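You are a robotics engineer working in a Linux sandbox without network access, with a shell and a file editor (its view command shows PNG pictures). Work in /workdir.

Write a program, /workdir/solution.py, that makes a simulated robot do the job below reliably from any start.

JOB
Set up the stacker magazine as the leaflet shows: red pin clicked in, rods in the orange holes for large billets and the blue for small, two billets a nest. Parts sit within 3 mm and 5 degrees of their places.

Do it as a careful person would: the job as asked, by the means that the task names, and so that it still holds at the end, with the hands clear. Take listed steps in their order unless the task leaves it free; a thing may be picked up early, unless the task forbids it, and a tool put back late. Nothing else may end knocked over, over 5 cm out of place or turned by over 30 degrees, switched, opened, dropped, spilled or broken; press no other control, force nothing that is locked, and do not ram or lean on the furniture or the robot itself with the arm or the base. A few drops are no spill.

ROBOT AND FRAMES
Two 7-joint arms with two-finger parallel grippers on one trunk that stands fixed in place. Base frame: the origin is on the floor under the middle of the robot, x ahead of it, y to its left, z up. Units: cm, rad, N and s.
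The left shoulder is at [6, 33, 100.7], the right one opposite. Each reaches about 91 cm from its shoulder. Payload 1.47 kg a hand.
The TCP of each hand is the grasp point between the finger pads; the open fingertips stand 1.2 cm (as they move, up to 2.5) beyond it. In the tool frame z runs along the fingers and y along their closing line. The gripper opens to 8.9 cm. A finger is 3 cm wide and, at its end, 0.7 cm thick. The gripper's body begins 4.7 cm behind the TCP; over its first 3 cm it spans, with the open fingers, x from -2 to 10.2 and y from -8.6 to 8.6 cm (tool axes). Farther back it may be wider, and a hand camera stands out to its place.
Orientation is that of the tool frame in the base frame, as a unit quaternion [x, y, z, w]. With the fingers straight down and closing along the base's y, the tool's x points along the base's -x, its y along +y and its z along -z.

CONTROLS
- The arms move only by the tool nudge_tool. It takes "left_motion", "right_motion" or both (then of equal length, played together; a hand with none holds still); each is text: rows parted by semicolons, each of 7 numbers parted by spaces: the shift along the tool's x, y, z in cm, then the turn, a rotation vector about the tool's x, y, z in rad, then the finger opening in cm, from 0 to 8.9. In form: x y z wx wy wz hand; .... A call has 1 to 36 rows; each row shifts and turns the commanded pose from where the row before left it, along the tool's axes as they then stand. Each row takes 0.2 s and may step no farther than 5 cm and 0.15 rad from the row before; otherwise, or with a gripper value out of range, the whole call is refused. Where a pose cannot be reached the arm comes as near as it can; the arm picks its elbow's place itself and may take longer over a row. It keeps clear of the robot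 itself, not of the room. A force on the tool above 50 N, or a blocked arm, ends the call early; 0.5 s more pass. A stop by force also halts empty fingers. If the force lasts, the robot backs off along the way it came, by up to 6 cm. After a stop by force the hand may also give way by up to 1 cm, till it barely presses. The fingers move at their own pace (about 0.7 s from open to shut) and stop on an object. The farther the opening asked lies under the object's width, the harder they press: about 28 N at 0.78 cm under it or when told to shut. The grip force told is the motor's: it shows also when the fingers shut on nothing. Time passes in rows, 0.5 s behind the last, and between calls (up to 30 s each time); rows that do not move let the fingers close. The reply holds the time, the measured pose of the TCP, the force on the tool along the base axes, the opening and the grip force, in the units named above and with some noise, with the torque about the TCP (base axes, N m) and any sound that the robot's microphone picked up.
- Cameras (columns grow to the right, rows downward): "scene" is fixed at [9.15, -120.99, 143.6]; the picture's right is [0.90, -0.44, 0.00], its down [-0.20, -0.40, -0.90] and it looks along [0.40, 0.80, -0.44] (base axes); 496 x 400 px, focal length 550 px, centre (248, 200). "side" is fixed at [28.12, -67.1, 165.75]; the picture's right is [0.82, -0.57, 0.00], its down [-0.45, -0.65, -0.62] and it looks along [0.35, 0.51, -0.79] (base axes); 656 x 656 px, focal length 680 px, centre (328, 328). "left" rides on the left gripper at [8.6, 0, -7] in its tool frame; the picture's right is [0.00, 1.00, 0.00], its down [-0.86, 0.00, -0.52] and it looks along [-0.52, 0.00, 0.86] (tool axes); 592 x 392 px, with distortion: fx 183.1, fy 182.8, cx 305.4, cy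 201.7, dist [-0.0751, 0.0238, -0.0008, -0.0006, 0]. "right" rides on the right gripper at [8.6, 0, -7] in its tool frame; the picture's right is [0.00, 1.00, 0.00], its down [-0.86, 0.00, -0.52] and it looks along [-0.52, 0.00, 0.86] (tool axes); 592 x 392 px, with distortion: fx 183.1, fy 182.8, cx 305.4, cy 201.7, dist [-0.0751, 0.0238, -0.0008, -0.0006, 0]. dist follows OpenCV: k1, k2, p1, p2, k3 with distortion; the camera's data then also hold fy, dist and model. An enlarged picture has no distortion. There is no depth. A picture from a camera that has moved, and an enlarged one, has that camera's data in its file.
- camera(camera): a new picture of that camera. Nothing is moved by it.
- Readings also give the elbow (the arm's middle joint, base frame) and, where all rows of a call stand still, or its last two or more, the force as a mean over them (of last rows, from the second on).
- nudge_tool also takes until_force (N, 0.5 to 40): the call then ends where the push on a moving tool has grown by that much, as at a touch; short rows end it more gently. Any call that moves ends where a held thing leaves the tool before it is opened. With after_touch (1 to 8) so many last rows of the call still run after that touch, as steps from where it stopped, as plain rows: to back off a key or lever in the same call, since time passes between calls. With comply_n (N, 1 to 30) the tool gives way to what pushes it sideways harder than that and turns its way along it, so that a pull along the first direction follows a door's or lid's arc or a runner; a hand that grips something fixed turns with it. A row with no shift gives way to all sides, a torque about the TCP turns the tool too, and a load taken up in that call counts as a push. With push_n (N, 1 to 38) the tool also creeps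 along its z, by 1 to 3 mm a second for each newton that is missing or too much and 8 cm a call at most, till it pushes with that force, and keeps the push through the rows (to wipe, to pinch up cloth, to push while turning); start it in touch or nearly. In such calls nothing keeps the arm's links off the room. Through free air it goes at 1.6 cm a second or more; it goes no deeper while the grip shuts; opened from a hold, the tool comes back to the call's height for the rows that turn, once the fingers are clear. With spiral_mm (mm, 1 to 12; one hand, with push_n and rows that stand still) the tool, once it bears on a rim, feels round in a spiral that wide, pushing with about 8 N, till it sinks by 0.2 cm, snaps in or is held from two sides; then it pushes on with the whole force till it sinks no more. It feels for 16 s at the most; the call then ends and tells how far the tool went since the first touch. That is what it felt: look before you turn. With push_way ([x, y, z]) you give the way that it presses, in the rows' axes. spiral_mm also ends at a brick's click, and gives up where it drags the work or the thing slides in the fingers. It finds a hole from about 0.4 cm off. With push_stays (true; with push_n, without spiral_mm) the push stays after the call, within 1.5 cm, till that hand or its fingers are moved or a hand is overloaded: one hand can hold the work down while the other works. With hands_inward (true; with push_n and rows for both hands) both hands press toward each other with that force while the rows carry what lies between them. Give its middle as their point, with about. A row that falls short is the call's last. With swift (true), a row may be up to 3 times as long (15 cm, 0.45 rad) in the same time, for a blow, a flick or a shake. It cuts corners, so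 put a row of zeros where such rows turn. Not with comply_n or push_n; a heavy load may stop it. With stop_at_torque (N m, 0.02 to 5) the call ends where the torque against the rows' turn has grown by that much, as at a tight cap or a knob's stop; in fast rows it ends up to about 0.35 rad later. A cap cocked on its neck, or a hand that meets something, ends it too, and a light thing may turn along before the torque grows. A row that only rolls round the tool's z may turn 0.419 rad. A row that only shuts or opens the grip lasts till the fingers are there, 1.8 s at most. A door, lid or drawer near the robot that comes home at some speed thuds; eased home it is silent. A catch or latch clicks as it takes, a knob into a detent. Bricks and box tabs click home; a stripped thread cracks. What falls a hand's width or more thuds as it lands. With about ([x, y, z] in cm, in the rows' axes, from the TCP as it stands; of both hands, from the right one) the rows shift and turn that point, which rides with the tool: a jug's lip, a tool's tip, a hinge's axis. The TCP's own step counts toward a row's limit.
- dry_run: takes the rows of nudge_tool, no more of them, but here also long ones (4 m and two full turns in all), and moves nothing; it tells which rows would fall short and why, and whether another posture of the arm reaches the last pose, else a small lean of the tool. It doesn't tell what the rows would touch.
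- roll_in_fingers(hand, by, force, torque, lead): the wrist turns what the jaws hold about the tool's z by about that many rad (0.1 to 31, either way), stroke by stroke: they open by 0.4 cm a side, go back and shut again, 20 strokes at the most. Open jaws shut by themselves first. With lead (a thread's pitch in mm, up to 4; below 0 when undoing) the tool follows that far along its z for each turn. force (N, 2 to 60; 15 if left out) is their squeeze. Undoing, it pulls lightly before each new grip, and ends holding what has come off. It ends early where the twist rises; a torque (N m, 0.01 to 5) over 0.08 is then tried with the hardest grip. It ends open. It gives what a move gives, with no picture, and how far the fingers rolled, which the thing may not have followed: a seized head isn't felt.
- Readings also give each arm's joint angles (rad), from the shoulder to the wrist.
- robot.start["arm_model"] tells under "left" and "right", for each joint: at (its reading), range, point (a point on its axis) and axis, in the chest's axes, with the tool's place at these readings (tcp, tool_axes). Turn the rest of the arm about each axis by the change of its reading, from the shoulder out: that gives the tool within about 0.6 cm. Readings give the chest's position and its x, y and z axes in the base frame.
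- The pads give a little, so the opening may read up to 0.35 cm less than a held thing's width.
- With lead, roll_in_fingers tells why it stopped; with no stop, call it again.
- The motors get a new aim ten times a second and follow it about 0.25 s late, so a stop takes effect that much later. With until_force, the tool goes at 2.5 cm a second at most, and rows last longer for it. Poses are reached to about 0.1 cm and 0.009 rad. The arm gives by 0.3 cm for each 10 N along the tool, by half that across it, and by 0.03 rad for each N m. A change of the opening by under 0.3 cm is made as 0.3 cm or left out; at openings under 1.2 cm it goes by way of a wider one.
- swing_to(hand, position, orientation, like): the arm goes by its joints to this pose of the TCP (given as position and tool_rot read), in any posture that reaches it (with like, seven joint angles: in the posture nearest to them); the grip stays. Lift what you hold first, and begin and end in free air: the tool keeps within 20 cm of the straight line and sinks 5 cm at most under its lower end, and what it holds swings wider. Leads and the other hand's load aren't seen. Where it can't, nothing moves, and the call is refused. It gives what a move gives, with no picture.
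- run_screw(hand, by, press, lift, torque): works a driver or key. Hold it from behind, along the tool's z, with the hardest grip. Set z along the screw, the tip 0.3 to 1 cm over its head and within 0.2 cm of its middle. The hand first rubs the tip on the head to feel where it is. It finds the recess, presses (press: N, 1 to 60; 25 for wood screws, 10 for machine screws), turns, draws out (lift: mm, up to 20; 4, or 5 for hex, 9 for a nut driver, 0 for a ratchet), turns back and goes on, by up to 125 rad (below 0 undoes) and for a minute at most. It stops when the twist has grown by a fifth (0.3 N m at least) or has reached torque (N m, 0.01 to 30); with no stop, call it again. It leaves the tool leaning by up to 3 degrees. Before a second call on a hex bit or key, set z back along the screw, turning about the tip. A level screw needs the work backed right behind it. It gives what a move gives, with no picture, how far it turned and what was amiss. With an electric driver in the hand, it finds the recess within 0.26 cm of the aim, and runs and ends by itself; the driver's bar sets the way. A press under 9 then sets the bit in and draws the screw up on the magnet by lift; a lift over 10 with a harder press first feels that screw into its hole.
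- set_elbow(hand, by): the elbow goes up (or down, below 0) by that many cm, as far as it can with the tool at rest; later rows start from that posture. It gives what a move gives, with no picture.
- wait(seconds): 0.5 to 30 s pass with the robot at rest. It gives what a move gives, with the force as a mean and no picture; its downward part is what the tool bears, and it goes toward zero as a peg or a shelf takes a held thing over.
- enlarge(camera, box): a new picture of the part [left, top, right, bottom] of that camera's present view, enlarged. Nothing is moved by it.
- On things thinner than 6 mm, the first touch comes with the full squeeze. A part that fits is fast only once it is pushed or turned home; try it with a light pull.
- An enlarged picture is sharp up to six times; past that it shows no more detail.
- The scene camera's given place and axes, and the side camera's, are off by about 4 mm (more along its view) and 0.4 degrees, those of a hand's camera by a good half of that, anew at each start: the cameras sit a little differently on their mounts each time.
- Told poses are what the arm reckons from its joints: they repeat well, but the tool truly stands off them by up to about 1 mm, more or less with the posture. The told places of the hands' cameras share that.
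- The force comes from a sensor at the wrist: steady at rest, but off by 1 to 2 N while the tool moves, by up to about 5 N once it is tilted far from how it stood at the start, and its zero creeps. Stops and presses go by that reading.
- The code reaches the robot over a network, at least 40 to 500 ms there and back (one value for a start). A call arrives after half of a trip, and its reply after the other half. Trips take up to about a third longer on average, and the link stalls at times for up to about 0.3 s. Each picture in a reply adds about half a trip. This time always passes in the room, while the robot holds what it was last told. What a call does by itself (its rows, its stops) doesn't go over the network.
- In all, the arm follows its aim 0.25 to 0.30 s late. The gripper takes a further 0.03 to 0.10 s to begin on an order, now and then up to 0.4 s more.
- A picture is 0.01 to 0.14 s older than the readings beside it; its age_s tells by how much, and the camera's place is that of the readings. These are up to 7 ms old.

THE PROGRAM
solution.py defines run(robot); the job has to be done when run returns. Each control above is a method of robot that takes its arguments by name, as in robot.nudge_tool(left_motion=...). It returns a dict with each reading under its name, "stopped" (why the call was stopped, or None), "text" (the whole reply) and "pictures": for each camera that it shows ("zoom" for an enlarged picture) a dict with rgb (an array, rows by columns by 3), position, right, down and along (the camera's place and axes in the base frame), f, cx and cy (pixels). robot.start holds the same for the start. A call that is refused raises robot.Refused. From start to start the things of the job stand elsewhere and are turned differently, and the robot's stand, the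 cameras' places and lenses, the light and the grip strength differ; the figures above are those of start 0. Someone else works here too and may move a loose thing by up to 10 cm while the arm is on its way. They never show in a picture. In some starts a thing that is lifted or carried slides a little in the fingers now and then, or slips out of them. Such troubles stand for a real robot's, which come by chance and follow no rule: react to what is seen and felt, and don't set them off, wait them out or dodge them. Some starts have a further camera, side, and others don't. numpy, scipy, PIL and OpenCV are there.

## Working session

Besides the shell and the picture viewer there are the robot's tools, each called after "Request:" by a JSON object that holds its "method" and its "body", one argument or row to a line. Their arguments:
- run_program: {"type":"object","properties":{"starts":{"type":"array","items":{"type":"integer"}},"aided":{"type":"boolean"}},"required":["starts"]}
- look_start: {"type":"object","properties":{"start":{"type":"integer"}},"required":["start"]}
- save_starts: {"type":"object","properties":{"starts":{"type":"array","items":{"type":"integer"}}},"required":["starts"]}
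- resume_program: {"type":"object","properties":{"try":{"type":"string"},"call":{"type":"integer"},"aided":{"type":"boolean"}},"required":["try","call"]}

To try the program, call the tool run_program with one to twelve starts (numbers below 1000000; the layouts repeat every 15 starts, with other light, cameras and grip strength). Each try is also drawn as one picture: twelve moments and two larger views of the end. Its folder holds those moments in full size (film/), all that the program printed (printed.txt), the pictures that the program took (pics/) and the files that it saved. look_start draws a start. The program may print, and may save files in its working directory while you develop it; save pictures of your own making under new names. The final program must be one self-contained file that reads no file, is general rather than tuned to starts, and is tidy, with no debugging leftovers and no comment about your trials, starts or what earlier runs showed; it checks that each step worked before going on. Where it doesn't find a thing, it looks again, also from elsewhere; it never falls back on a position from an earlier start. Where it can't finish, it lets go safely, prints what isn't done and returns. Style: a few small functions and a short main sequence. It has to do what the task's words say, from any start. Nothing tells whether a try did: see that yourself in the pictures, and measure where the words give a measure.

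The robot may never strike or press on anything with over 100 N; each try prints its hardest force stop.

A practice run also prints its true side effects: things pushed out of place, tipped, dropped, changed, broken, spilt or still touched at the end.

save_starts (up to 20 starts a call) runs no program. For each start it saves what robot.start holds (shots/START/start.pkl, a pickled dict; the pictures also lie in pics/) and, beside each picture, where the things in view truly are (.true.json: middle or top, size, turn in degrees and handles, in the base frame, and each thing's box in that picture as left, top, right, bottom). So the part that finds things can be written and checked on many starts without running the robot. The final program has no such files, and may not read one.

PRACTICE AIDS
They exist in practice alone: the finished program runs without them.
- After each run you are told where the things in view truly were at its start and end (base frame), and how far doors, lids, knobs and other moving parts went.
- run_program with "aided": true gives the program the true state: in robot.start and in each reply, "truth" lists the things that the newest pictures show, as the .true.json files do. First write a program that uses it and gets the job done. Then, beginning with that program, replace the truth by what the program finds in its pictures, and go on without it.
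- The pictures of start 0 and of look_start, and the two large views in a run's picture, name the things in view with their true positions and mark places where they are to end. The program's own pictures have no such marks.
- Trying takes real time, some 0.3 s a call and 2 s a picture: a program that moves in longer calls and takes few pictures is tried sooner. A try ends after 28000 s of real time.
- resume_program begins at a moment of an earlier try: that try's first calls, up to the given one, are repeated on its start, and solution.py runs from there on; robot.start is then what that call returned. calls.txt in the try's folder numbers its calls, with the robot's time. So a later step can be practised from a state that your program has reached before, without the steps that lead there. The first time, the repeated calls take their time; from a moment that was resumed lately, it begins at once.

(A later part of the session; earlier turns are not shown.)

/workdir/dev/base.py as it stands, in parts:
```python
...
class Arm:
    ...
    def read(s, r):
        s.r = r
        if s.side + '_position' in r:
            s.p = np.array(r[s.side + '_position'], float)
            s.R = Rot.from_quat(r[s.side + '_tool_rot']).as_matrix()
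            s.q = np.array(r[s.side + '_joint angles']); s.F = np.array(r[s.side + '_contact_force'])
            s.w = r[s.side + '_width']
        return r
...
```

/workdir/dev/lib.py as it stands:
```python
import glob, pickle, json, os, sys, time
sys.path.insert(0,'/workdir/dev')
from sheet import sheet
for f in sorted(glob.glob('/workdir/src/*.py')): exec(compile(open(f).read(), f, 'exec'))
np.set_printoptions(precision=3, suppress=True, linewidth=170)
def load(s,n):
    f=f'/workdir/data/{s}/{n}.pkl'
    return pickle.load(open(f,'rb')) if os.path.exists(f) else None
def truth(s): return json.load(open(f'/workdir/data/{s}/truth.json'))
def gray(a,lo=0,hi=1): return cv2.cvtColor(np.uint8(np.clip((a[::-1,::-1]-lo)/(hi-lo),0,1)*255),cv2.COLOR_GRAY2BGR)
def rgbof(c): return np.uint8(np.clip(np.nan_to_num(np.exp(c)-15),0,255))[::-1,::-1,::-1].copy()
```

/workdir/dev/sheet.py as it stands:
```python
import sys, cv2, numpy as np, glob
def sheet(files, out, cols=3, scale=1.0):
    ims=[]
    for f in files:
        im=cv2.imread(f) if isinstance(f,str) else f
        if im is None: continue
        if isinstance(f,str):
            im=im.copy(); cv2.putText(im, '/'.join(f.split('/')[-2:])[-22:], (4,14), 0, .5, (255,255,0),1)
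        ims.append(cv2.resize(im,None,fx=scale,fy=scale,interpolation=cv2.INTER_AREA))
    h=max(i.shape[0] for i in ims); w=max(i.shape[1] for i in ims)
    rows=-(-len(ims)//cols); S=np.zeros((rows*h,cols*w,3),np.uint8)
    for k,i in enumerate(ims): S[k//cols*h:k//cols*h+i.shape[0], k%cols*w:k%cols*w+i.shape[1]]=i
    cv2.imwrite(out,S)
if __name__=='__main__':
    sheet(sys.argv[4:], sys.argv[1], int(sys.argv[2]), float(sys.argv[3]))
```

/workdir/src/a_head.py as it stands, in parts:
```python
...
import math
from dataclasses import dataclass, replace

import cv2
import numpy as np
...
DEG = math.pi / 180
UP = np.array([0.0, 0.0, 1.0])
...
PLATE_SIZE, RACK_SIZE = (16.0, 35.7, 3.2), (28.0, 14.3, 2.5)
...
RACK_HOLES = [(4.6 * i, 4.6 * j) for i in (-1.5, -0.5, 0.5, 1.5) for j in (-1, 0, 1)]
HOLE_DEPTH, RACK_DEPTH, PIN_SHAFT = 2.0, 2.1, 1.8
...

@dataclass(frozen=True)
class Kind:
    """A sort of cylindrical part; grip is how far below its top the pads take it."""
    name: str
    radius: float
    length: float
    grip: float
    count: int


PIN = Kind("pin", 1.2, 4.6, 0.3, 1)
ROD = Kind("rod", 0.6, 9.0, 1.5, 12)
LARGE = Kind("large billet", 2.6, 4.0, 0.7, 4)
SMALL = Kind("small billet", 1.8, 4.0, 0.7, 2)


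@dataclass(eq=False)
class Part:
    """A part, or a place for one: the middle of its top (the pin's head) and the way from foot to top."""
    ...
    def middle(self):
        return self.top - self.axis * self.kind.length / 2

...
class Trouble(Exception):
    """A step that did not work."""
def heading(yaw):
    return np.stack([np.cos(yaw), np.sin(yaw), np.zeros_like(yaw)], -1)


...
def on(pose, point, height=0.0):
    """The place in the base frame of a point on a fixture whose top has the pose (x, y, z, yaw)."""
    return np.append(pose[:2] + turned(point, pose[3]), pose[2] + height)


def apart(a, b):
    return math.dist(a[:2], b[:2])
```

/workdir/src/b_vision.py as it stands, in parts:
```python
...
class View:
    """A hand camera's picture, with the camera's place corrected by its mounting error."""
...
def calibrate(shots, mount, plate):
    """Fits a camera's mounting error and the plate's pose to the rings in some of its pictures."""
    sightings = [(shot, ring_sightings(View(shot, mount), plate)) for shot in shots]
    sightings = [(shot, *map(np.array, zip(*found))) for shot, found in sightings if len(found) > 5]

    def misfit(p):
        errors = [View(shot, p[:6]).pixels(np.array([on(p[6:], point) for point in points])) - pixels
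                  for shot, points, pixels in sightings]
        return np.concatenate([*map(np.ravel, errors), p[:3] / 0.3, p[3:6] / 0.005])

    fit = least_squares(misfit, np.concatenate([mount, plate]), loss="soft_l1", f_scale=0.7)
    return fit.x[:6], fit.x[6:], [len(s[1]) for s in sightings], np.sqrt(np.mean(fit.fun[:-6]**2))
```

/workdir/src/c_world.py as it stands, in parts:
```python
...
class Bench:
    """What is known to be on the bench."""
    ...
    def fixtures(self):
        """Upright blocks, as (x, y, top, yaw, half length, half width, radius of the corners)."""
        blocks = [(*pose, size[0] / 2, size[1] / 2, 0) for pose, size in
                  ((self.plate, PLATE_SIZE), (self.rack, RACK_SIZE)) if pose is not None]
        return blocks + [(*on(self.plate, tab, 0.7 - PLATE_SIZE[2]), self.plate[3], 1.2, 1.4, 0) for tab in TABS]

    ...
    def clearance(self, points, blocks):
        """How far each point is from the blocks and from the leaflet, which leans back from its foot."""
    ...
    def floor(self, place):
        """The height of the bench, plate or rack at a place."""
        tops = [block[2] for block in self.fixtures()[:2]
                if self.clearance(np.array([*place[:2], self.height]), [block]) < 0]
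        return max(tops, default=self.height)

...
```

View /workdir/tmp/a.png

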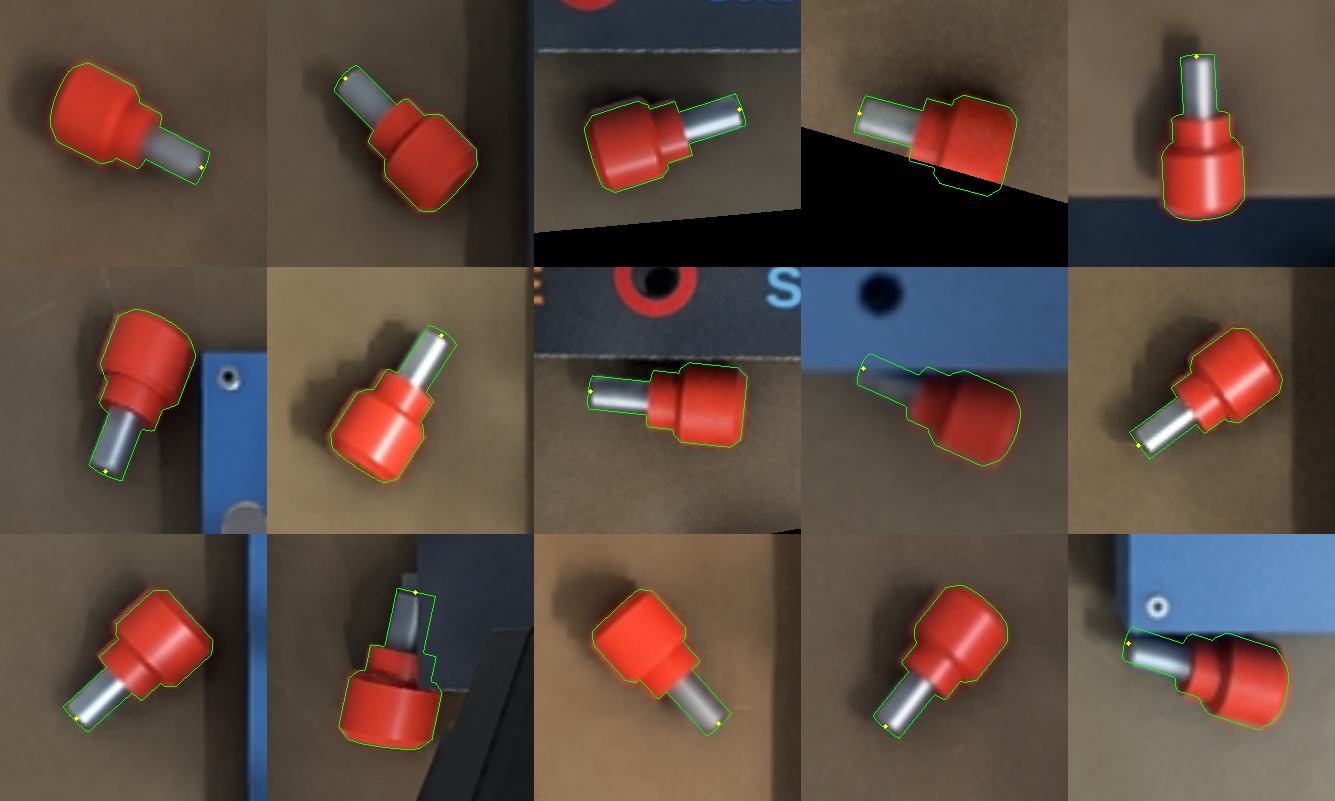

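```bash
cd /workdir; python - <<'E'
import pickle
for s in (0,3,8):
    st=pickle.load(open(f'shots/{s}/start.pkl','rb')); print([k for k in st], st['chest position'])
print([j['range'] for j in st['arm_model']['left']['joints']] if 'joints' in st['arm_model']['left'] else st['arm_model']['left'])
E
cat > src/d_arm.py <<'E'

# ---------------------------------------------------------------- the arms

CARRY, OVERVIEW = 20.5, 34.0    # heights of the TCP over the bench
WIDE, NARROW = [130, 85, 480, 317], [155, 100, 455, 300]
WIDEST = 8.9


def frame(yaw, tilt):
    """Tool axes of a hand that points down, leant by tilt towards yaw, the side that its camera is on."""
    ahead, c, s = heading(yaw), np.cos(tilt)[..., None], np.sin(tilt)[..., None]
    return np.stack([c * ahead + s * UP, np.cross(ahead, UP), s * ahead - c * UP], -1)


def wrapped(angle):
    return (angle + math.pi) % (2 * math.pi) - math.pi


def fingertip(opening):
    return np.interp(opening, [0, 2.4, 3.6, 5.2, 7, 8.9], [2.5, 2.53, 2.48, 2.26, 1.85, 1.22])


def patch(corner, along, across):
    counts = [math.ceil(np.linalg.norm(side) / 0.9) + 1 for side in (along, across)]
    return np.array([np.add(corner, np.multiply(along, a) + np.multiply(across, b))
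                     for a in np.linspace(0, 1, counts[0]) for b in np.linspace(0, 1, counts[1])])


def hand_points(opening):
    """Points on the hand in the tool frame: those of the fingers, and those of the rest."""
    y, z, elbow = opening / 2, fingertip(opening), 5.3 + 0.37 * opening
    finger = np.concatenate([patch((-1.5, y, z), (3, 0, 0), (0, 0, -5)),
                             patch((-1.5, y + 0.7, z), (3, 0, 0), (0, 0.5, -3.2)),
                             patch((-1.5, y + 1.7, z - 3.3), (3, 0, 0), (0, 0, -1.7))])
    link = patch((-0.6, y + 1.7, z - 4.5), (1.2, 0, 0), (0, elbow - y - 1.7, 0.8 - z))
    rest = [patch((x0, -half, z0), (x1 - x0, 0, z1 - z0), (0, 2 * half, 0)) for x0, z0, x1, z1, half in (
        (2.4, -4.4, -2.4, -4.4, 5), (-2.4, -4.4, -3.7, -14.5, 5), (-5.6, -8.2, -5.6, -12.3, 1.7),
        (-4.7, -14.5, -4.7, -29, 3.5), (2.4, -4.7, 10.2, -4.7, 1.7), (10.2, -4.7, 10.8, -9, 1.7))]
    return np.concatenate([finger, finger * (1, -1, 1)]), np.concatenate([link, link * (1, -1, 1), *rest])


class Arm:
    def __init__(self, robot, side):
        self.robot, self.side, self.sign = robot, side, 1 if side == "left" else -1
        self.shoulder = np.add(robot.start["chest position"], (6, 33 * self.sign, 0))
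        self.mount, self.opening = np.zeros(6), WIDEST
        self.yaw = self.sign * robot.start[side + "_joint angles"][6]
        self.read(robot.start)

    def read(self, reply):
        self.reply, self.width = reply, reply[self.side + "_width"]
        self.tcp = np.array(reply[self.side + "_position"], float)
        self.axes = Rotation.from_quat(reply[self.side + "_tool_rot"]).as_matrix()
        self.yaw += wrapped(math.atan2(self.axes[0, 1], -self.axes[1, 1]) - self.yaw)
        self.tilt = math.atan2(self.axes[2, 0], -self.axes[2, 2])

    def azimuth(self, place):
        return math.atan2(place[1] - self.shoulder[1], place[0] - self.shoulder[0])

    def spare_reach(self, tcp, axes):
        wrist = tcp - 24.66 * axes[..., 2] - self.shoulder
        along = np.sum(wrist * axes[..., 2], -1)
        across = np.linalg.norm(np.cross(wrist, axes[..., 2]), axis=-1)
        return 64.9 - np.hypot(along, across - 7.63)

    def play(self, steps, **options):
        """Plays steps of the tool; tells whether they ran to their end."""
        for first in range(0, len(steps), 36):
            rows = "; ".join(" ".join(f"{v:.5f}" for v in (*step, self.opening)) for step in steps[first:first + 36])
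            self.read(self.robot.nudge_tool(**{self.side + "_motion": rows}, **options))
            note_move(self, options)  #DEV
            if self.reply["stopped"]:
                return False
        return True

    def stay(self, rows=1, **options):
        return self.play([np.zeros(6)] * rows, **options)

    def grip(self, opening):
        self.opening = float(np.clip(opening, 0, WIDEST))
        self.stay()

    def move(self, tcp, yaw=None, tilt=None, **options):
        """Goes straight to a pose; tells whether it got there."""
        start = np.array([self.yaw, self.tilt])
        change = np.zeros(2) if yaw is None else (yaw, tilt) - start
        askew = Rotation.from_matrix(frame(*start).T @ self.axes).as_rotvec()
        turn = np.linalg.norm(change) + np.linalg.norm(askew)
        count = math.ceil(max(np.linalg.norm(tcp - self.tcp) / 3.5, turn / 0.12, 1))
        frames = [frame(*(start + share * change)) @ Rotation.from_rotvec(askew * (1 - share)).as_matrix()
                  for share in np.linspace(0, 1, count + 1)]
        steps = [(*(a.T @ (tcp - self.tcp) / count), *Rotation.from_matrix(a.T @ b).as_rotvec())
                 for a, b in zip(frames, frames[1:])]
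        return self.play(steps + [np.zeros(6)], **options) and np.linalg.norm(tcp - self.tcp) < 0.8

    def rise(self, height):
        return self.tcp[2] > height - 0.5 or self.move(np.append(self.tcp[:2], height))

    def travel(self, tcp, yaw, tilt, height):
        """Goes to a pose by way of a height at which nothing is in the way."""
        above = np.append(tcp[:2], max(tcp[2], height))
        if not (self.rise(height) and self.move(above, yaw, tilt) and self.move(tcp, yaw, tilt)):
            raise Trouble(f"the {self.side} hand was stopped on its way")

    def shot(self, box=NARROW):
        shot = self.robot.enlarge(camera=self.side, box=box)["pictures"]["zoom"]
        note_shot(self, shot)  #DEV
        return shot

    def look(self):
        return View(self.shot(), self.mount)

E
cat > src/e_plan.py <<'E'

# ---------------------------------------------------------------- choosing how to take and put a part

@dataclass
class Hold:
    """Where a part's top and axis are in the tool frame, and the part's width between the pads."""
    top: np.ndarray
    axis: np.ndarray
    width: float

    @property
    def gape(self):
        return self.width + min(0.9 + 0.55 * self.width, 2.2)

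    @property
    def slack_gape(self):
        return self.width + 1.0


@dataclass
class Pose:
    cost: float
    yaw: float = 0.0
    tilt: float = 0.0
    rise: float = 0.0

    def tcp(self, hold, part):
        return part.top - frame(self.yaw, self.tilt) @ hold.top + self.rise * UP


@dataclass
class Move:
    cost: float
    arm: Arm
    hold: Hold
    part: Part
    taking: Pose
    place: Part
    putting: Pose


def holds(part):
    """The ways to hold a part: across it, or from end to end if it lies and is short."""
    kind = part.kind
    if part.lying:
        ways = [(quarter, tilt) for quarter in range(4 if kind.length < 6 else 3) if kind.length < 6 or quarter != 1
                for tilt in ((-25, -15, 15, 30, 45) if quarter % 2 == 0 else (0, 15, 30, 45))]
    else:
        ways = [(0, tilt) for tilt in ((20, 30, 40, 50) if part.axis[2] > 0 else (65,))]
    for quarter, tilt in ways:
        yaw = part.bearing + quarter * 90 * DEG
        axes, endways = frame(yaw, tilt * DEG), quarter % 2 == 1
        width = kind.length if endways else 2 * kind.radius
        for shift in (-0.8, 0, 0.8) if endways else (0,):
            point = part.middle + shift * heading(yaw) if endways else part.top - kind.grip * part.axis
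            tcp = point - 1.1 * axes[:, 2]
            lowest = np.min(tcp[2] + hand_points(width)[0] @ axes[2])
            tcp[2] += max(0, part.middle[2] - part.half_height + 0.25 - lowest)
            yield Hold(axes.T @ (part.top - tcp), axes.T @ part.axis, width)


def best_pose(arm, bench, hold, part, gape, slack=0.0):
    """The hand's best pose for having a part at its place in that hold; it may be up to slack above it."""
    azimuth = arm.azimuth(part.top)
    turns = wrapped((part.bearing if part.lying else bench.plate[3]) + np.arange(24) * 15 * DEG - azimuth)
    turn, tilt = (a.ravel() for a in np.meshgrid(turns, np.arange(-30, 81, 5) * DEG))
    axes = frame(azimuth + turn, tilt)
    tcp = part.top - axes @ hold.top
    spare = np.minimum(arm.spare_reach(tcp, axes), arm.spare_reach(tcp * (1, 1, 0) + (bench.height + CARRY) * UP, axes))
    fits = (axes @ hold.axis @ part.axis > 0.9995) & (spare > 1) & (np.abs(turn) < np.where(tilt > 0.9, 1.2, 2.8))
    costs = 0.4 * turn ** 2 + 1.5 * np.abs(tilt - 30 * DEG) + 3 / np.clip(spare, 1, 6)
    fingers, rest = hand_points(gape)
    points = np.concatenate([fingers, hand_points(hold.width)[0], rest])
    margin = np.where(np.arange(len(points)) < 2 * len(fingers), 0, 0.4)
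    blocks = [block for block in bench.blocks(without=part) if apart(block, part.top) < 32 + block[5]]
    best = Pose(math.inf)
    for i in sorted(np.flatnonzero(fits), key=lambda i: costs[i]):
        for rise in np.arange(0, slack + 0.1, 0.25):
            if costs[i] + rise >= best.cost:
                break
            hand = tcp[i] + rise * UP + points @ axes[i].T
            room = np.min(bench.clearance(hand, blocks) - margin)
            if room > 0.1 and np.min(hand[:, 2] - margin) > bench.height + 0.15:
                cost = costs[i] + rise + 1 / min(room, 1.2)
                best = min(best, Pose(cost, azimuth + turn[i], tilt[i], rise), key=lambda pose: pose.cost)
    return best


def slack_at(bench, place):
    """How far above its place a part may be let go: a billet once the rods guide it."""
    if place.kind in (LARGE, SMALL) and bench.floor(place.top) > bench.height:
        rod_tops = bench.plate[2] - HOLE_DEPTH + ROD.length
        return rod_tops - 1.2 - (place.top[2] - place.kind.length)
    return 1.0 if place.lying else 0.0


def best_move(arms, bench, parts, places):
    """The easiest way for one hand to take one of the parts to one of the places, or None."""
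    best = None
    for arm, other in (arms, arms[::-1]):
        for part in parts:
            for hold in holds(part):
                taking = best_pose(arm, bench, hold, part, hold.gape)
                base = taking.cost - 0.15 * apart(part.top, other.shoulder) * (part.kind is ROD)
                for place in places if base < (best.cost if best else math.inf) else ():
                    rest = replace_loose(bench, part)
                    putting = best_pose(arm, rest, hold, place, hold.slack_gape, slack_at(bench, place))
                    if base + putting.cost < (best.cost if best else math.inf):
                        best = Move(base + putting.cost, arm, hold, part, taking, place, putting)
    return best


def replace_loose(bench, part):
    import copy
    rest = copy.copy(bench)
    rest.loose = [other for other in bench.loose if other is not part]
    return rest


def resting_places(bench, kind):
    """Free places where a part can be put down to be taken anew."""
    if kind is ROD:
        places = [Part(kind, on(bench.rack, hole, kind.length - RACK_DEPTH), UP) for hole in RACK_HOLES]
        return [place for place in places if all(apart(place.top, part.top) > 2 for part in bench.loose)]
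    spots = [on(bench.plate, (x, y), -PLATE_SIZE[2]) for x in (-14, -17) for y in range(-24, 25, 4)]
    spots = [spot for spot in spots if bench.clearance(spot - 5 * UP, bench.blocks()) > kind.radius + 2]
    if kind is PIN:
        return [Part(kind, spot + kind.radius * UP + axis * kind.length / 2, axis)
                for spot in spots for axis in heading(np.arange(8) * 45 * DEG)]
    return [Part(kind, spot + kind.length * UP, UP) for spot in spots]


def plan(arms, bench, goal):
    """The next move towards filling a place: straight there, or to where a part is better taken from."""
    parts = [part for part in bench.loose if part.kind is goal.kind]
    move = best_move(arms, bench, parts, [goal])
    if move:
        return move
    onward = [best_move(arms, bench, [place], [goal]) for place in resting_places(bench, goal.kind)]
    onward = sorted(filter(None, onward), key=lambda move: move.cost + 3 * abs(move.part.axis[1]))
    for then in onward:
        move = best_move(arms, bench, parts, [then.part])
        if move:
            return move
    return None

E
cat > dev/t6.py <<'E'
from lib import *
def note_move(*a): pass
W=pickle.load(open('tmp/worlds.pkl','rb'))
class Rb: start=pickle.load(open('shots/0/start.pkl','rb'))
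arms=[Arm(Rb,'left'),Arm(Rb,'right')]
def desc(m): return '%s t%.0f y%.0f c%.1f>t%.0f y%.0f c%.1f%s'%(m.arm.side[0],m.taking.tilt/DEG,m.taking.yaw/DEG,m.taking.cost,m.putting.tilt/DEG,m.putting.yaw/DEG,m.putting.cost,' r%.1f'%m.putting.rise if m.putting.rise else '')
for s in map(int,sys.argv[1:]):
    w=W[s]; b=Bench(w['plate']); b.rack=w['rack']; b.leaflet=w['leaflet']
    b.loose=[Part(PIN,*w['pin'])]+[Part(ROD,on(b.rack,h,6.9),UP) for h in RACK_HOLES]+[Part(LARGE if 'large' in n else SMALL,q,UP) for n,q in w['billets']]
    kinds=[LARGE,SMALL,LARGE]
    goals=[Part(PIN,on(b.plate,RED_HOLE,2.8),UP)]+[Part(ROD,on(b.plate,n+h,7),UP) for n,k in zip(NESTS,kinds) for h in (ORANGE if k is LARGE else BLUE)]+[Part(k,on(b.plate,n,z),UP) for z in (4,8) for n,k in zip(NESTS,kinds)]
    t0=time.time(); out=[]; worst=0
    for g in goals:
        for i in range(3):
            t1=time.time(); m=plan(arms,b,g); worst=max(worst,time.time()-t1)
            if m is None: out.append('FAIL '+g.kind.name); break
            b.loose.remove(m.part); out.append(g.kind.name[0]+':'+desc(m)+('' if m.place is g else ' STAGE w%.1f %s %.0f'%(m.hold.width,m.place.top[:2].round(),m.place.bearing/DEG)))
            if m.place is g: b.placed.append(g); break
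            b.loose.append(m.place)
    print(s,'rack %.0f'%b.rack[1],'%.0fs worst %.0f'%(time.time()-t0,worst),' | '.join(out if len(sys.argv)<4 else [o for o in out if o[0] in 'pF' or 'STAGE' in o]+[''.join(o[2] for o in out)]))
E
timeout 550 python dev/t6.py 15 22
```

```text
['stopped', 'text', 't', 'left_position', 'left_tool_rot', 'left_contact_force', 'left_moment', 'left_width', 'left_grip_force', 'left_joint angles', 'left_elbow', 'right_position', 'right_tool_rot', 'right_contact_force', 'right_moment', 'right_width', 'right_grip_force', 'right_joint angles', 'right_elbow', 'chest position', 'chest axes', 'pictures', 'arm_model'] [-0.02, -0.01, 100.7]
['stopped', 'text', 't', 'left_position', 'left_tool_rot', 'left_contact_force', 'left_moment', 'left_width', 'left_grip_force', 'left_joint angles', 'left_elbow', 'right_position', 'right_tool_rot', 'right_contact_force', 'right_moment', 'right_width', 'right_grip_force', 'right_joint angles', 'right_elbow', 'chest position', 'chest axes', 'pictures', 'arm_model'] [0.02, 0.0, 100.72]
['stopped', 'text', 't', 'left_position', 'left_tool_rot', 'left_contact_force', 'left_moment', 'left_width', 'left_grip_force', 'left_joint angles', 'left_elbow', 'right_position', 'right_tool_rot', 'right_contact_force', 'right_moment', 'right_width', 'right_grip_force', 'right_joint angles', 'right_elbow', 'chest position', 'chest axes', 'pictures', 'arm_model'] [-0.0, 0.01, 100.7]
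{'at': [0.47682, -0.07662, 0.05044, 2.00765, 0.00401, 1.21091, -2.61607], 'range': [[-3.05433, 3.05433], [-2.02458, 2.05949], [-3.05433, 3.05433], [-0.05236, 3.15905], [-3.05433, 3.05433], [-1.65806, 3.10669], [-3.05433, 3.05433]], 'point': [[6.0, 33.0, 0.0], [6.0, 33.0, 0.0], [4.01, 34.03, 29.21], [8.53, 31.4, 29.62], [38.6, 13.91, 24.8], [38.6, 13.91, 24.8], [45.17, 10.1, 15.09]], 'axis': [[0.0, 0.0, -1.0], [0.459, 0.8884, 0.0], [0.0681, -0.0352, -0.9971], [0.503, 0.8643, 0.0039], [-0.8095, 0.4696, 0.3525], [0.5018, 0.865, 0.0001], [0.0002, -0.0002, 1.0]], 'slides': [False, False, False, False, False, False, False], 'tcp': [45.17, 10.1, 0.11], 'tool_axes': [[-1.0, 0.0002, 0.0002], [0.0002, 1.0, 0.0002], [-0.0002, 0.0002, -1.0]]}
15 rack 24 143s worst 122 p:l t30 y-27 c1.5>t35 y-90 c2.0 STAGE w4.6 [ 60. -24.] 0 | p:r t-15 y0 c2.5>t75 y30 c3.1 | r:l t30 y0 c1.6>t30 y-30 c1.3 | r:l t30 y0 c1.6>t30 y-15 c1.3 | r:l t30 y0 c1.6>t30 y-15 c1.4 | r:l t30 y0 c1.5>t30 y-30 c1.3 | r:l t30 y0 c1.6>t30 y-30 c1.5 | r:l t50 y-15 c1.9>t50 y0 c2.8 | r:l t30 y-15 c1.5>t30 y0 c1.6 | r:l t30 y0 c1.5>t30 y0 c3.0 | r:l t50 y-15 c1.9>t50 y-30 c3.0 | r:l t40 y-45 c1.9>t40 y-30 c2.3 | r:r t30 y30 c1.4>t30 y15 c1.3 | r:l t40 y-15 c1.6>t40 y-30 c1.8 | l:r t30 y0 c1.3>t30 y45 c7.1 r4.5 | s:r t30 y15 c1.3>t30 y0 c7.9 r5.5 | l:r t30 y0 c1.3>t30 y45 c7.2 r4.5 | l:r t30 y-15 c1.3>t30 y45 c3.1 r0.5 | s:r t30 y-15 c1.3>t30 y0 c3.9 r1.5 | l:r t30 y0 c1.5>t30 y45 c3.2 r0.5
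22 rack 44 205s worst 186 FAIL pin | r:l t30 y0 c1.6>t30 y-15 c1.3 | r:l t30 y0 c1.6>t30 y0 c1.3 | r:l t30 y0 c1.6>t30 y-15 c1.3 | r:l t30 y0 c1.6>t30 y-15 c1.3 | r:l t30 y0 c1.5>t30 y-30 c1.4 | r:l t30 y0 c1.6>t30 y15 c2.2 | r:l t30 y-30 c1.6>t30 y0 c1.5 | r:l t30 y0 c1.5>t30 y15 c2.2 | r:l t30 y0 c1.6>t30 y-30 c1.3 | r:l t30 y-30 c1.5>t30 y-30 c1.3 | r:l t30 y0 c1.5>t30 y-15 c1.4 | r:l t30 y0 c1.3>t30 y-30 c1.3 | l:l t30 y-30 c1.3>t30 y-45 c7.2 r4.5 | s:l t30 y-45 c1.8>t30 y0 c7.9 r5.5 | l:r t30 y45 c1.3>t30 y45 c7.1 r4.5 | l:l t30 y-45 c1.4>t30 y-45 c3.2 r0.5 | s:r t40 y15 c1.6>t40 y0 c4.3 r1.8 | l:r t30 y0 c1.3>t30 y45 c3.1 r0.5
```

```bash
cd /workdir; cat > src/e_plan.py <<'E'

# ---------------------------------------------------------------- choosing how to take and put a part

@dataclass
class Hold:
    """Where a part's top and axis are in the tool frame, its width between the pads and how poor the hold is."""
    top: np.ndarray
    axis: np.ndarray
    width: float
    cost: float

    @property
    def wide(self):
        return min(1.5 * self.width + 0.9, self.width + 2.2)

    @property
    def loose(self):
        return self.width + 0.9


@dataclass
class Pose:
    """The hand's yaw and tilt at a part, and how far above its place the part is."""
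    cost: float
    yaw: float = 0.0
    tilt: float = 0.0
    rise: float = 0.0

    def tcp(self, hold, part):
        return part.top - frame(self.yaw, self.tilt) @ hold.top + self.rise * UP


@dataclass
class Move:
    cost: float
    arm: Arm
    hold: Hold
    part: Part
    taking: Pose
    place: Part = None
    putting: Pose = None


def holds(bench, part):
    """The ways to hold a part: across it, or end to end if it lies and is short, then also square to the fixtures."""
    kind = part.kind

    def hold(yaw, tilt, point, width, cost):
        axes = frame(yaw, tilt * DEG)
        tcp = point - 1.1 * axes[:, 2]
        lowest = np.min(tcp[2] + hand_points(width)[0] @ axes[2])
        tcp[2] += max(0, part.middle[2] - part.half_height + 0.25 - lowest)
        return Hold(axes.T @ (part.top - tcp), axes.T @ part.axis, width, cost)

    point = part.top - kind.grip * part.axis
    if not part.lying:
        return [hold(0, tilt, point, 2 * kind.radius, 0) for tilt in ((20, 30, 40, 50) if part.axis[2] > 0 else (65,))]
    found = [hold(part.bearing + turn, tilt, point, 2 * kind.radius, 0)
             for turn in (0, math.pi) for tilt in (-25, -15, 15, 30, 45)]
    for yaw in np.append(part.bearing + np.array([90, -90]) * DEG, bench.plate[3] + np.arange(4) * 90 * DEG):
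        skew = abs(heading(yaw) @ part.axis)
        if skew < 0.5 and kind.length < 6:
            found += [hold(yaw, tilt, part.middle + shift * heading(yaw), kind.length + 0.5 * skew,
                           1 + 2 * skew + 2 * shift ** 2) for tilt in (0, 15, 30, 45) for shift in (-1, -0.5, 0, 0.5, 1)]
    return found


def orientations(bench, hold, part):
    """The yaws and tilts at which a part in that hold stands or lies as it should."""
    for tilt in np.arange(-30, 81, 5) * DEG:
        axis = frame(0.0, tilt) @ hold.axis
        if part.lying and abs(axis[2]) < 0.01:
            yield part.bearing - math.atan2(axis[1], axis[0]), tilt
        elif not part.lying and axis @ part.axis > 0.9995:
            yield from ((bench.plate[3] + turn, tilt) for turn in np.arange(24) * 15 * DEG)


def best_pose(arm, bench, hold, part, opening, without, slack=0.0):
    """The hand's best pose for having a part at its place in that hold, or up to slack above it."""
    azimuth, poses = arm.azimuth(part.top), []
    for yaw, tilt in orientations(bench, hold, part):
        turn, axes = wrapped(yaw - azimuth), frame(yaw, tilt)
        tcp = part.top - axes @ hold.top
        spare = min(arm.spare_reach(tcp, axes), arm.spare_reach(np.append(tcp[:2], bench.height + CARRY), axes))
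        if spare > 1 and abs(turn) < (1.2 if tilt > 55 * DEG else 2.8):
            poses.append(Pose(0.4 * turn ** 2 + 1.5 * abs(tilt - 30 * DEG) + 3 / min(spare, 6), azimuth + turn, tilt))
    blocks = [block for block in bench.blocks(without) if poses and apart(block, part.top) < 32 + block[5]]
    best = Pose(math.inf)
    for pose in sorted(poses, key=lambda pose: pose.cost):
        fingers, body = hand_points(opening)
        points = np.concatenate([fingers, hand_points(hold.width)[0], body]) @ frame(pose.yaw, pose.tilt).T
        margin = np.where(np.arange(len(points)) < 2 * len(fingers), 0, 0.4)
        for rise in np.arange(0, slack + 0.1, 0.25):
            if pose.cost + 3 * rise + 1 / 1.2 >= best.cost:
                break
            hand = pose.tcp(hold, part) + rise * UP + points
            room = min(np.min(bench.clearance(hand, blocks) - margin), 1.2)
            cost = pose.cost + 3 * rise + 1 / max(room, 0.01)
            if room > 0.1 and np.min(hand[:, 2] - margin) > bench.height + 0.15 and cost < best.cost:
                best = Pose(cost, pose.yaw, pose.tilt, rise)
    return best


def takings(arms, bench, parts):
    """All ways to take one of the parts, best first; a hand leaves the other the rods that are near to it."""
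    for arm, other in (arms, arms[::-1]):
        for part in parts:
            for hold in holds(bench, part):
                pose = best_pose(arm, bench, hold, part, hold.wide, part)
                favour = 0.1 * apart(part.top, other.shoulder) if part.kind is ROD else 0
                if pose.cost < math.inf:
                    yield Move(pose.cost + hold.cost - favour, arm, hold, part, pose)


def slack_at(bench, place):
    """How far above its place a part may be let go: a billet as soon as the rods guide it."""
    if place.kind in (LARGE, SMALL) and bench.floor(place.top) > bench.height:
        return bench.plate[2] - HOLE_DEPTH + ROD.length - 1.2 - (place.top[2] - place.kind.length)
    return 1.0 if place.lying else 0.0


def best_move(bench, moves, place):
    """The best of some ways to take a part, completed by a way to put it in that place; or None."""
    found, known = [], {}
    for move in moves:
        key = (move.arm, *move.hold.top.round(2), *move.hold.axis.round(2))
        if key not in known:
            known[key] = best_pose(move.arm, bench, move.hold, place, move.hold.loose, move.part, slack_at(bench, place))
        if known[key].cost < math.inf:
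            found.append(replace(move, cost=move.cost + known[key].cost, place=place, putting=known[key]))
    return min(found, key=lambda move: move.cost, default=None)


def resting_places(bench, kind):
    """Free places where a part can be put down to be taken anew; the pin lies so that it can't roll off."""
    if kind is ROD:
        places = [Part(kind, on(bench.rack, hole, kind.length - RACK_DEPTH), UP) for hole in RACK_HOLES]
        return [place for place in places if all(apart(place.top, part.top) > 2 for part in bench.loose)]
    spots = [on(bench.plate, (-15.5, y), -PLATE_SIZE[2]) for y in sorted(range(-24, 25, 3), key=abs)]
    spots = [spot for spot in spots if bench.clearance(spot - 5 * UP, bench.blocks()) > kind.radius + 2]
    if kind is PIN:
        return [Part(kind, spot + kind.radius * UP + axis * kind.length / 2, axis)
                for axis in heading(np.array([0, 45, -45, 90, -90]) * DEG) for spot in spots]
    return [Part(kind, spot + kind.length * UP, UP) for spot in spots]


def plan(arms, bench, goal):
    """The next move towards filling a place: straight there, or to where a part is better taken from."""
    moves = list(takings(arms, bench, [part for part in bench.loose if part.kind is goal.kind]))
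    direct, found = best_move(bench, moves, goal), []
    for place in resting_places(bench, goal.kind) if moves and not direct else ():
        onward = best_move(bench, takings(arms, bench, [place]), goal)
        first = onward and best_move(bench, moves, place)
        if first:
            found.append((first.cost + onward.cost, first))
        if len(found) == 4:
            break
    return direct or min(found, key=lambda item: item[0], default=(0, None))[1]

E
python - <<'E'
s=open('/workdir/src/d_arm.py').read()
s=s.replace("def hand_points(opening):","@cache\ndef hand_points(opening):")
open('/workdir/src/d_arm.py','w').write(s)
s=open('/workdir/src/a_head.py').read()
s=s.replace("from dataclasses import dataclass, replace\n","from dataclasses import dataclass, replace\nfrom functools import cache\n").replace('0.6, 9.0, 1.5','0.6, 9.0, 1.1').replace('2.6, 4.0, 0.7','2.6, 4.0, 0.5').replace('1.8, 4.0, 0.7','1.8, 4.0, 0.3')
open('/workdir/src/a_head.py','w').write(s)
E
timeout 250 python dev/t6.py 15 22;  timeout 300 python dev/t6.py 16 17 18 19 20 21 23 24 25 26 27 28 29
```

```text
15 rack 24 14s worst 6 p:l t30 y-27 c1.5>t30 y-90 c1.7 STAGE w4.6 [59. -8.] 0 | p:r t-15 y0 c2.7>t75 y30 c3.1 | r:l t30 y-15 c1.4>t30 y-30 c1.3 | r:l t30 y-15 c1.4>t30 y-15 c1.3 | r:l t30 y-15 c1.4>t30 y-30 c1.3 | r:l t30 y0 c1.3>t30 y-30 c1.3 | r:l t30 y-15 c1.4>t30 y-30 c1.5 | r:l t40 y-15 c1.6>t40 y0 c2.4 | r:l t30 y-15 c1.4>t30 y0 c1.6 | r:l t30 y0 c1.3>t30 y0 c2.6 | r:l t50 y-15 c1.9>t50 y-30 c2.9 | r:l t40 y-30 c1.7>t40 y-30 c2.0 | r:r t30 y30 c1.4>t30 y15 c1.3 | r:l t40 y-15 c1.6>t40 y-45 c1.7 | l:r t30 y0 c1.3>t30 y45 c15.6 r4.2 | s:r t30 y15 c1.3>t30 y0 c17.6 r5.0 | l:r t30 y0 c1.3>t30 y45 c15.7 r4.2 | l:r t30 y-15 c1.3>t30 y45 c3.6 r0.2 | s:r t30 y-15 c1.3>t30 y0 c5.6 r1.0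 | l:r t30 y0 c1.5>t30 y45 c3.7 r0.2
22 rack 44 13s worst 5 p:l t0 y0 c2.8>t0 y96 c3.4 STAGE w4.7 [59. 26.] 0 | p:l t-15 y0 c2.5>t75 y-30 c3.2 | r:l t30 y-15 c1.4>t30 y-15 c1.3 | r:l t30 y-15 c1.4>t30 y0 c1.3 | r:l t30 y-15 c1.4>t30 y-15 c1.3 | r:l t30 y0 c1.3>t30 y-15 c1.3 | r:l t30 y-15 c1.5>t30 y-15 c1.3 | r:l t30 y-15 c1.4>t30 y15 c2.1 | r:l t30 y-15 c1.4>t30 y0 c1.5 | r:l t30 y0 c1.3>t30 y15 c2.1 | r:l t30 y-15 c1.4>t30 y-30 c1.3 | r:l t30 y0 c1.3>t30 y-30 c1.3 | r:l t30 y-15 c1.4>t30 y-30 c1.3 | r:l t30 y0 c1.3>t30 y-30 c1.3 | l:l t30 y-30 c1.3>t30 y-45 c15.7 r4.2 | s:l t50 y-45 c1.9>t50 y0 c17.4 r4.8 | l:r t30 y45 c1.3>t30 y45 c15.6 r4.2 | l:l t30 y-45 c1.4>t30 y-45 c3.7 r0.2 | s:r t50 y15 c1.9>t50 y0 c5.5 r0.8 | l:r t30 y0 c1.3>t30 y45 c3.6 r0.2
16 rack 24 12s worst 4 p:l t65 y-45 c3.8>t5 y90 c4.0 STAGE w4.6 [59. -5.] 0 | p:r t-15 y-0 c2.9>t75 y30 c3.1 | lrllllllllllrlrrrrrr
17 rack 29 17s worst 9 p:l t30 y0 c1.5>t30 y-108 c1.9 STAGE w4.8 [ 59. -10.] 0 | p:r t-15 y-0 c2.7>t75 y30 c3.1 | FAIL large billet | lrlllllllllllllrrrrI
18 rack 24 8s worst 1 p:l t-15 y-105 c4.0>t75 y-30 c3.1 | lllllllllllrlrrrrrr
19 rack 24 9s worst 1 p:r t-15 y183 c4.8>t75 y-15 c3.4 | rllllllllllrlrrrrrr
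20 rack 29 7s worst 1 FAIL pin | Illllllllllllrrrrrr
21 rack 29 6s worst 1 p:l t-15 y147 c4.8>t75 y-30 c3.1 | lllllllllllllrrrrrr
23 rack 14 13s worst 5 p:r t30 y0 c2.5>t30 y114 c2.4 STAGE w4.8 [ 59. -13.] 0 | p:r t-15 y0 c2.6>t75 y15 c3.1 | rrllllrrlrrrrrlrrrrr
24 rack 24 12s worst 4 p:l t5 y36 c2.7>t5 y90 c4.0 STAGE w4.6 [59. -6.] 0 | p:r t-15 y0 c2.9>t75 y30 c3.1 | lrllllllllllrlrrrrrr
25 rack 24 13s worst 5 p:l t10 y42 c9.0>t25 y90 c3.3 STAGE w4.6 [59.  3.] 0 | p:l t-15 y-0 c3.1>t75 y-30 c3.1 | llllllllllllrlrrrrrr
26 rack 24 7s worst 1 FAIL pin | Illllllllllrlrrrrrr
27 rack 34 6s worst 1 p:l t-15 y42 c4.0>t75 y-30 c3.2 | llllllllllllllrrrrr
28 rack 19 13s worst 5 p:l t30 y-39 c1.5>t30 y0 c1.5 STAGE w2.4 [59. -2.] 0 | p:r t-15 y-0 c3.5>t75 y-45 c3.7 | lrllllllllrrrlrrrrrr
29 rack 29 14s worst 5 p:l t15 y-0 c4.5>t15 y108 c3.9 STAGE w4.8 [59.  9.] 0 | p:l t-15 y-0 c2.7>t75 y-45 c3.2 | lllllllllllllllrrrrr
```

```bash
cd /workdir; python - <<'E'
s=open('/workdir/src/a_head.py').read()
a=s.index('@dataclass(frozen=True)'); b=s.index('@dataclass(eq=False)')
s=s[:a]+'''@dataclass(frozen=True)
class Kind:
    """A sort of round part. Its grips, best first, are (distance of the pads from its top, its width there)."""
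    name: str
    count: int
    radius: float
    length: float
    grips: tuple


PIN = Kind("pin", 1, 1.2, 4.6, ((0.3, 2.4), (-0.25, 2.4), (1.2, 2.4), (5.0, 1.0)))
ROD = Kind("rod", 12, 0.6, 9.0, ((1.1, 1.2),))
LARGE = Kind("large billet", 4, 2.6, 4.0, ((0.5, 5.2),))
SMALL = Kind("small billet", 2, 1.8, 4.0, ((0.3, 3.6),))


'''+s[b:]
open('/workdir/src/a_head.py','w').write(s)
s=open('/workdir/src/e_plan.py').read()
a=s.index("    point = part.top - kind.grip"); b=s.index("    for yaw in np.append(part.bearing")
s=s[:a]+'''    if not part.lying:
        depth, width = kind.grips[0]
        return [hold(0, tilt, part.top - depth * part.axis, width, 0)
                for tilt in ((20, 25, 30, 40, 50) if part.axis[2] > 0 else (65,))]
    found = [hold(part.bearing + turn, tilt, part.top - depth * part.axis, width, 0.4 * rank)
             for rank, (depth, width) in enumerate(kind.grips) for turn in (0, math.pi) for tilt in (-25, -15, 20, 30)]
'''+s[b:]
s=s.replace('''        if part.lying and abs(axis[2]) < 0.01:''','''        if part.lying and abs(axis[2]) < 0.01 and abs(tilt - hold.tilt) < 1e-3 or part.lying and abs(axis[2]) < 0.01 and abs(hold.axis[1]) < 0.1:''') if False else s
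open('/workdir/src/e_plan.py','w').write(s)
E
timeout 300 python dev/t6.py 20 26 25 16; python - <<'E'
import pickle
print(pickle.load(open('/workdir/tmp/worlds.pkl','rb'))[17]['billets'])
E
timeout 100 python dev/t6.py 17
```

```text
20 rack 29 9s worst 1 FAIL pin | Illllllllllllrrrrrr
26 rack 24 17s worst 9 p:l t-15 y-12 c5.8>t-15 y-180 c5.3 STAGE w2.4 [59.  3.] 0 | p:l t-15 y0 c3.3>t75 y-30 c2.5 | llllllllllllrlrrrrrr
25 rack 24 16s worst 5 p:l t30 y-48 c1.6>t30 y-0 c1.4 STAGE w1.0 [59.  3.] 0 | p:l t-15 y-0 c3.3>t75 y-30 c2.5 | llllllllllllrlrrrrrr
16 rack 24 16s worst 5 p:l t65 y-45 c3.8>t5 y90 c4.0 STAGE w4.6 [59. -5.] 0 | p:r t-15 y-0 c3.0>t75 y30 c2.5 | lrllllllllllrlrrrrrr
[('large billet', array([ 69.15, -46.2 ,  78.  ])), ('large billet', array([ 62.1 , -29.85,  78.  ])), ('large billet', array([ 83.7 , -10.95,  78.  ])), ('large billet', array([ 55.2 , -16.35,  78.  ])), ('small billet', array([ 53.25, -29.7 ,  78.  ])), ('small billet', array([ 81.15, -24.  ,  78.  ]))]
17 rack 29 20s worst 10 p:l t30 y0 c1.5>t30 y-108 c1.9 STAGE w4.8 [ 59. -10.] 0 | p:r t-15 y-0 c2.7>t75 y30 c2.5 | r:l t30 y-15 c1.4>t30 y-15 c1.3 | r:l t30 y-15 c1.4>t30 y-15 c1.3 | r:l t30 y-15 c1.4>t30 y-30 c1.3 | r:l t30 y0 c1.3>t30 y-15 c1.3 | r:l t30 y-15 c1.4>t30 y-30 c1.3 | r:l t30 y-15 c1.4>t30 y0 c2.5 | r:l t30 y0 c1.3>t30 y0 c1.6 | r:l t30 y-15 c1.4>t30 y0 c2.2 | r:l t50 y0 c1.9>t50 y-30 c2.0 | r:l t30 y-15 c1.4>t30 y-30 c1.7 | r:l t40 y-15 c1.6>t40 y-45 c2.2 | r:l t30 y-15 c1.3>t30 y-30 c1.5 | l:l t30 y-45 c1.3>t30 y-45 c15.6 r4.2 | s:r t30 y0 c1.3>t30 y0 c17.7 r5.0 | l:r t30 y-15 c1.3>t30 y45 c15.6 r4.2 | l:r t30 y0 c1.3>t30 y45 c3.6 r0.2 | s:r t25 y-15 c3.2>t25 y0 c6.1 r0.8 | FAIL large billet
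```

```bash
cd /workdir; cat > dev/t7.py <<'E'
from lib import *
def note_move(*a): pass
W=pickle.load(open('tmp/worlds.pkl','rb'))
class Rb: start=pickle.load(open('shots/0/start.pkl','rb'))
arms=[Arm(Rb,'left'),Arm(Rb,'right')]
def why(arm,b,part):
    for hold in holds(b,part):
        for yaw,tilt in orientations(b,hold,part):
            ax=frame(yaw,tilt); tcp=part.top-ax@hold.top
            sp=arm.spare_reach(tcp,ax),arm.spare_reach(np.append(tcp[:2],b.height+CARRY),ax)
            if min(sp)<-1: continue
            f,body=hand_points(hold.wide); P=np.concatenate([f,hand_points(hold.width)[0],body]); H=tcp+P@ax.T
            c=b.clearance(H,b.blocks(part))-np.where(np.arange(len(P))<2*len(f),0,.4); i=c.argmin()
            if c[i]>-0.7: print('w%.1f t%.0f y%.0f'%(hold.width,tilt/DEG,yaw/DEG),np.round(sp,1),'room %.2f'%c[i],P[i].round(1),H[i].round(1),'low %.2f'%(H[:,2].min()-b.height))
for s in (17,20):
    w=W[s]; b=Bench(w['plate']); b.rack=w['rack']; b.leaflet=w['leaflet']; kinds=[LARGE,SMALL,LARGE]
    if s==17:
        b.placed=[Part(ROD,on(b.plate,n+h,7),UP) for n,k in zip(NESTS,kinds) for h in (ORANGE if k is LARGE else BLUE)]+[Part(k,on(b.plate,n,4),UP) for n,k in zip(NESTS,kinds)]
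        why(arms[1],b,Part(LARGE,np.array([83.7,-10.95,78]),UP))
    else:
        b.loose=[Part(ROD,on(b.rack,h,6.9),UP) for h in RACK_HOLES]
        why(arms[0],b,Part(PIN,*w['pin']))
    print()
E
python dev/t7.py
```

```text
w5.2 t25 y0 [1.4 0.2] room 0.61 [-2.9  4.2 -8.6] [ 76.9 -15.1  85.1] low 1.79
w5.2 t25 y45 [ 0.5 -0.8] room -0.22 [-1.5 -4.4  1.7] [79.8 -8.6 76.3] low 1.79
w5.2 t30 y0 [3.  2.1] room -0.02 [-2.9  4.2 -8.6] [ 76.3 -15.1  84.4] low 1.73
w5.2 t30 y15 [3.4 2.6] room -0.61 [-5.6  1.7 -8.2] [ 75.  -15.1  82.8] low 1.73
w5.2 t30 y45 [1.9 0.9] room -0.31 [-1.5 -4.5  0.9] [79.5 -8.7 76.9] low 1.73
w5.2 t30 y345 [1.7 0.7] room 0.03 [-2.8  5.  -7.8] [ 75.8 -14.   83.8] low 1.73
w5.2 t40 y45 [4.2 3.9] room -0.67 [-2.9 -3.3 -8.6] [ 75.3 -14.6  83. ] low 1.63
w5.2 t40 y60 [1.8 1.3] room -0.65 [-2.8 -5.  -7.8] [ 75.4 -15.3  82.5] low 1.63
w5.2 t40 y345 [4.  3.7] room 0.03 [-2.7  5.  -6.9] [ 75.4 -13.9  81.9] low 1.63
w5.2 t50 y345 [5.5 6.1] room -0.52 [-2.8  5.  -7.8] [ 74.1 -13.6  81. ] low 1.59

w2.4 t30 y-21 [3.3 2.4] room -0.69 [-1.5  3.2  0.8] [83.  35.2 75.8] low 0.25
w2.4 t-25 y159 [1.9 0.7] room -0.65 [ 1.5 -3.1  1.6] [83.3 35.2 75.2] low 0.25
w1.0 t20 y-21 [5.  3.3] room -0.25 [ 0.   6.2 -3.7] [76.9 34.3 80.6] low 0.23
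w1.0 t30 y-21 [7.9 6.9] room -0.13 [ 0.6  6.2 -3.7] [76.7 34.4 80.7] low 0.23
w1.0 t-25 y159 [6.5 5.1] room -0.29 [-0.6 -6.2 -3.7] [77.  34.3 80.8] low 0.23
w1.0 t-15 y159 [3.3 1.3] room -0.29 [ 0.  -6.2 -3.7] [77.3 34.2 80.7] low 0.23
w4.6 t50 y69 [0.5 0.5] room -0.65 [-2.6 -4.2 -6.1] [76.9 34.  79. ] low 0.42
w4.6 t50 y69 [0.6 0.6] room -0.66 [-2.5 -4.2 -5.2] [76.9 33.9 78.4] low 0.24
w4.6 t45 y69 [ 0.3 -0.1] room -0.70 [-2.7 -4.2 -6.9] [76.9 33.9 80. ] low 0.25
```

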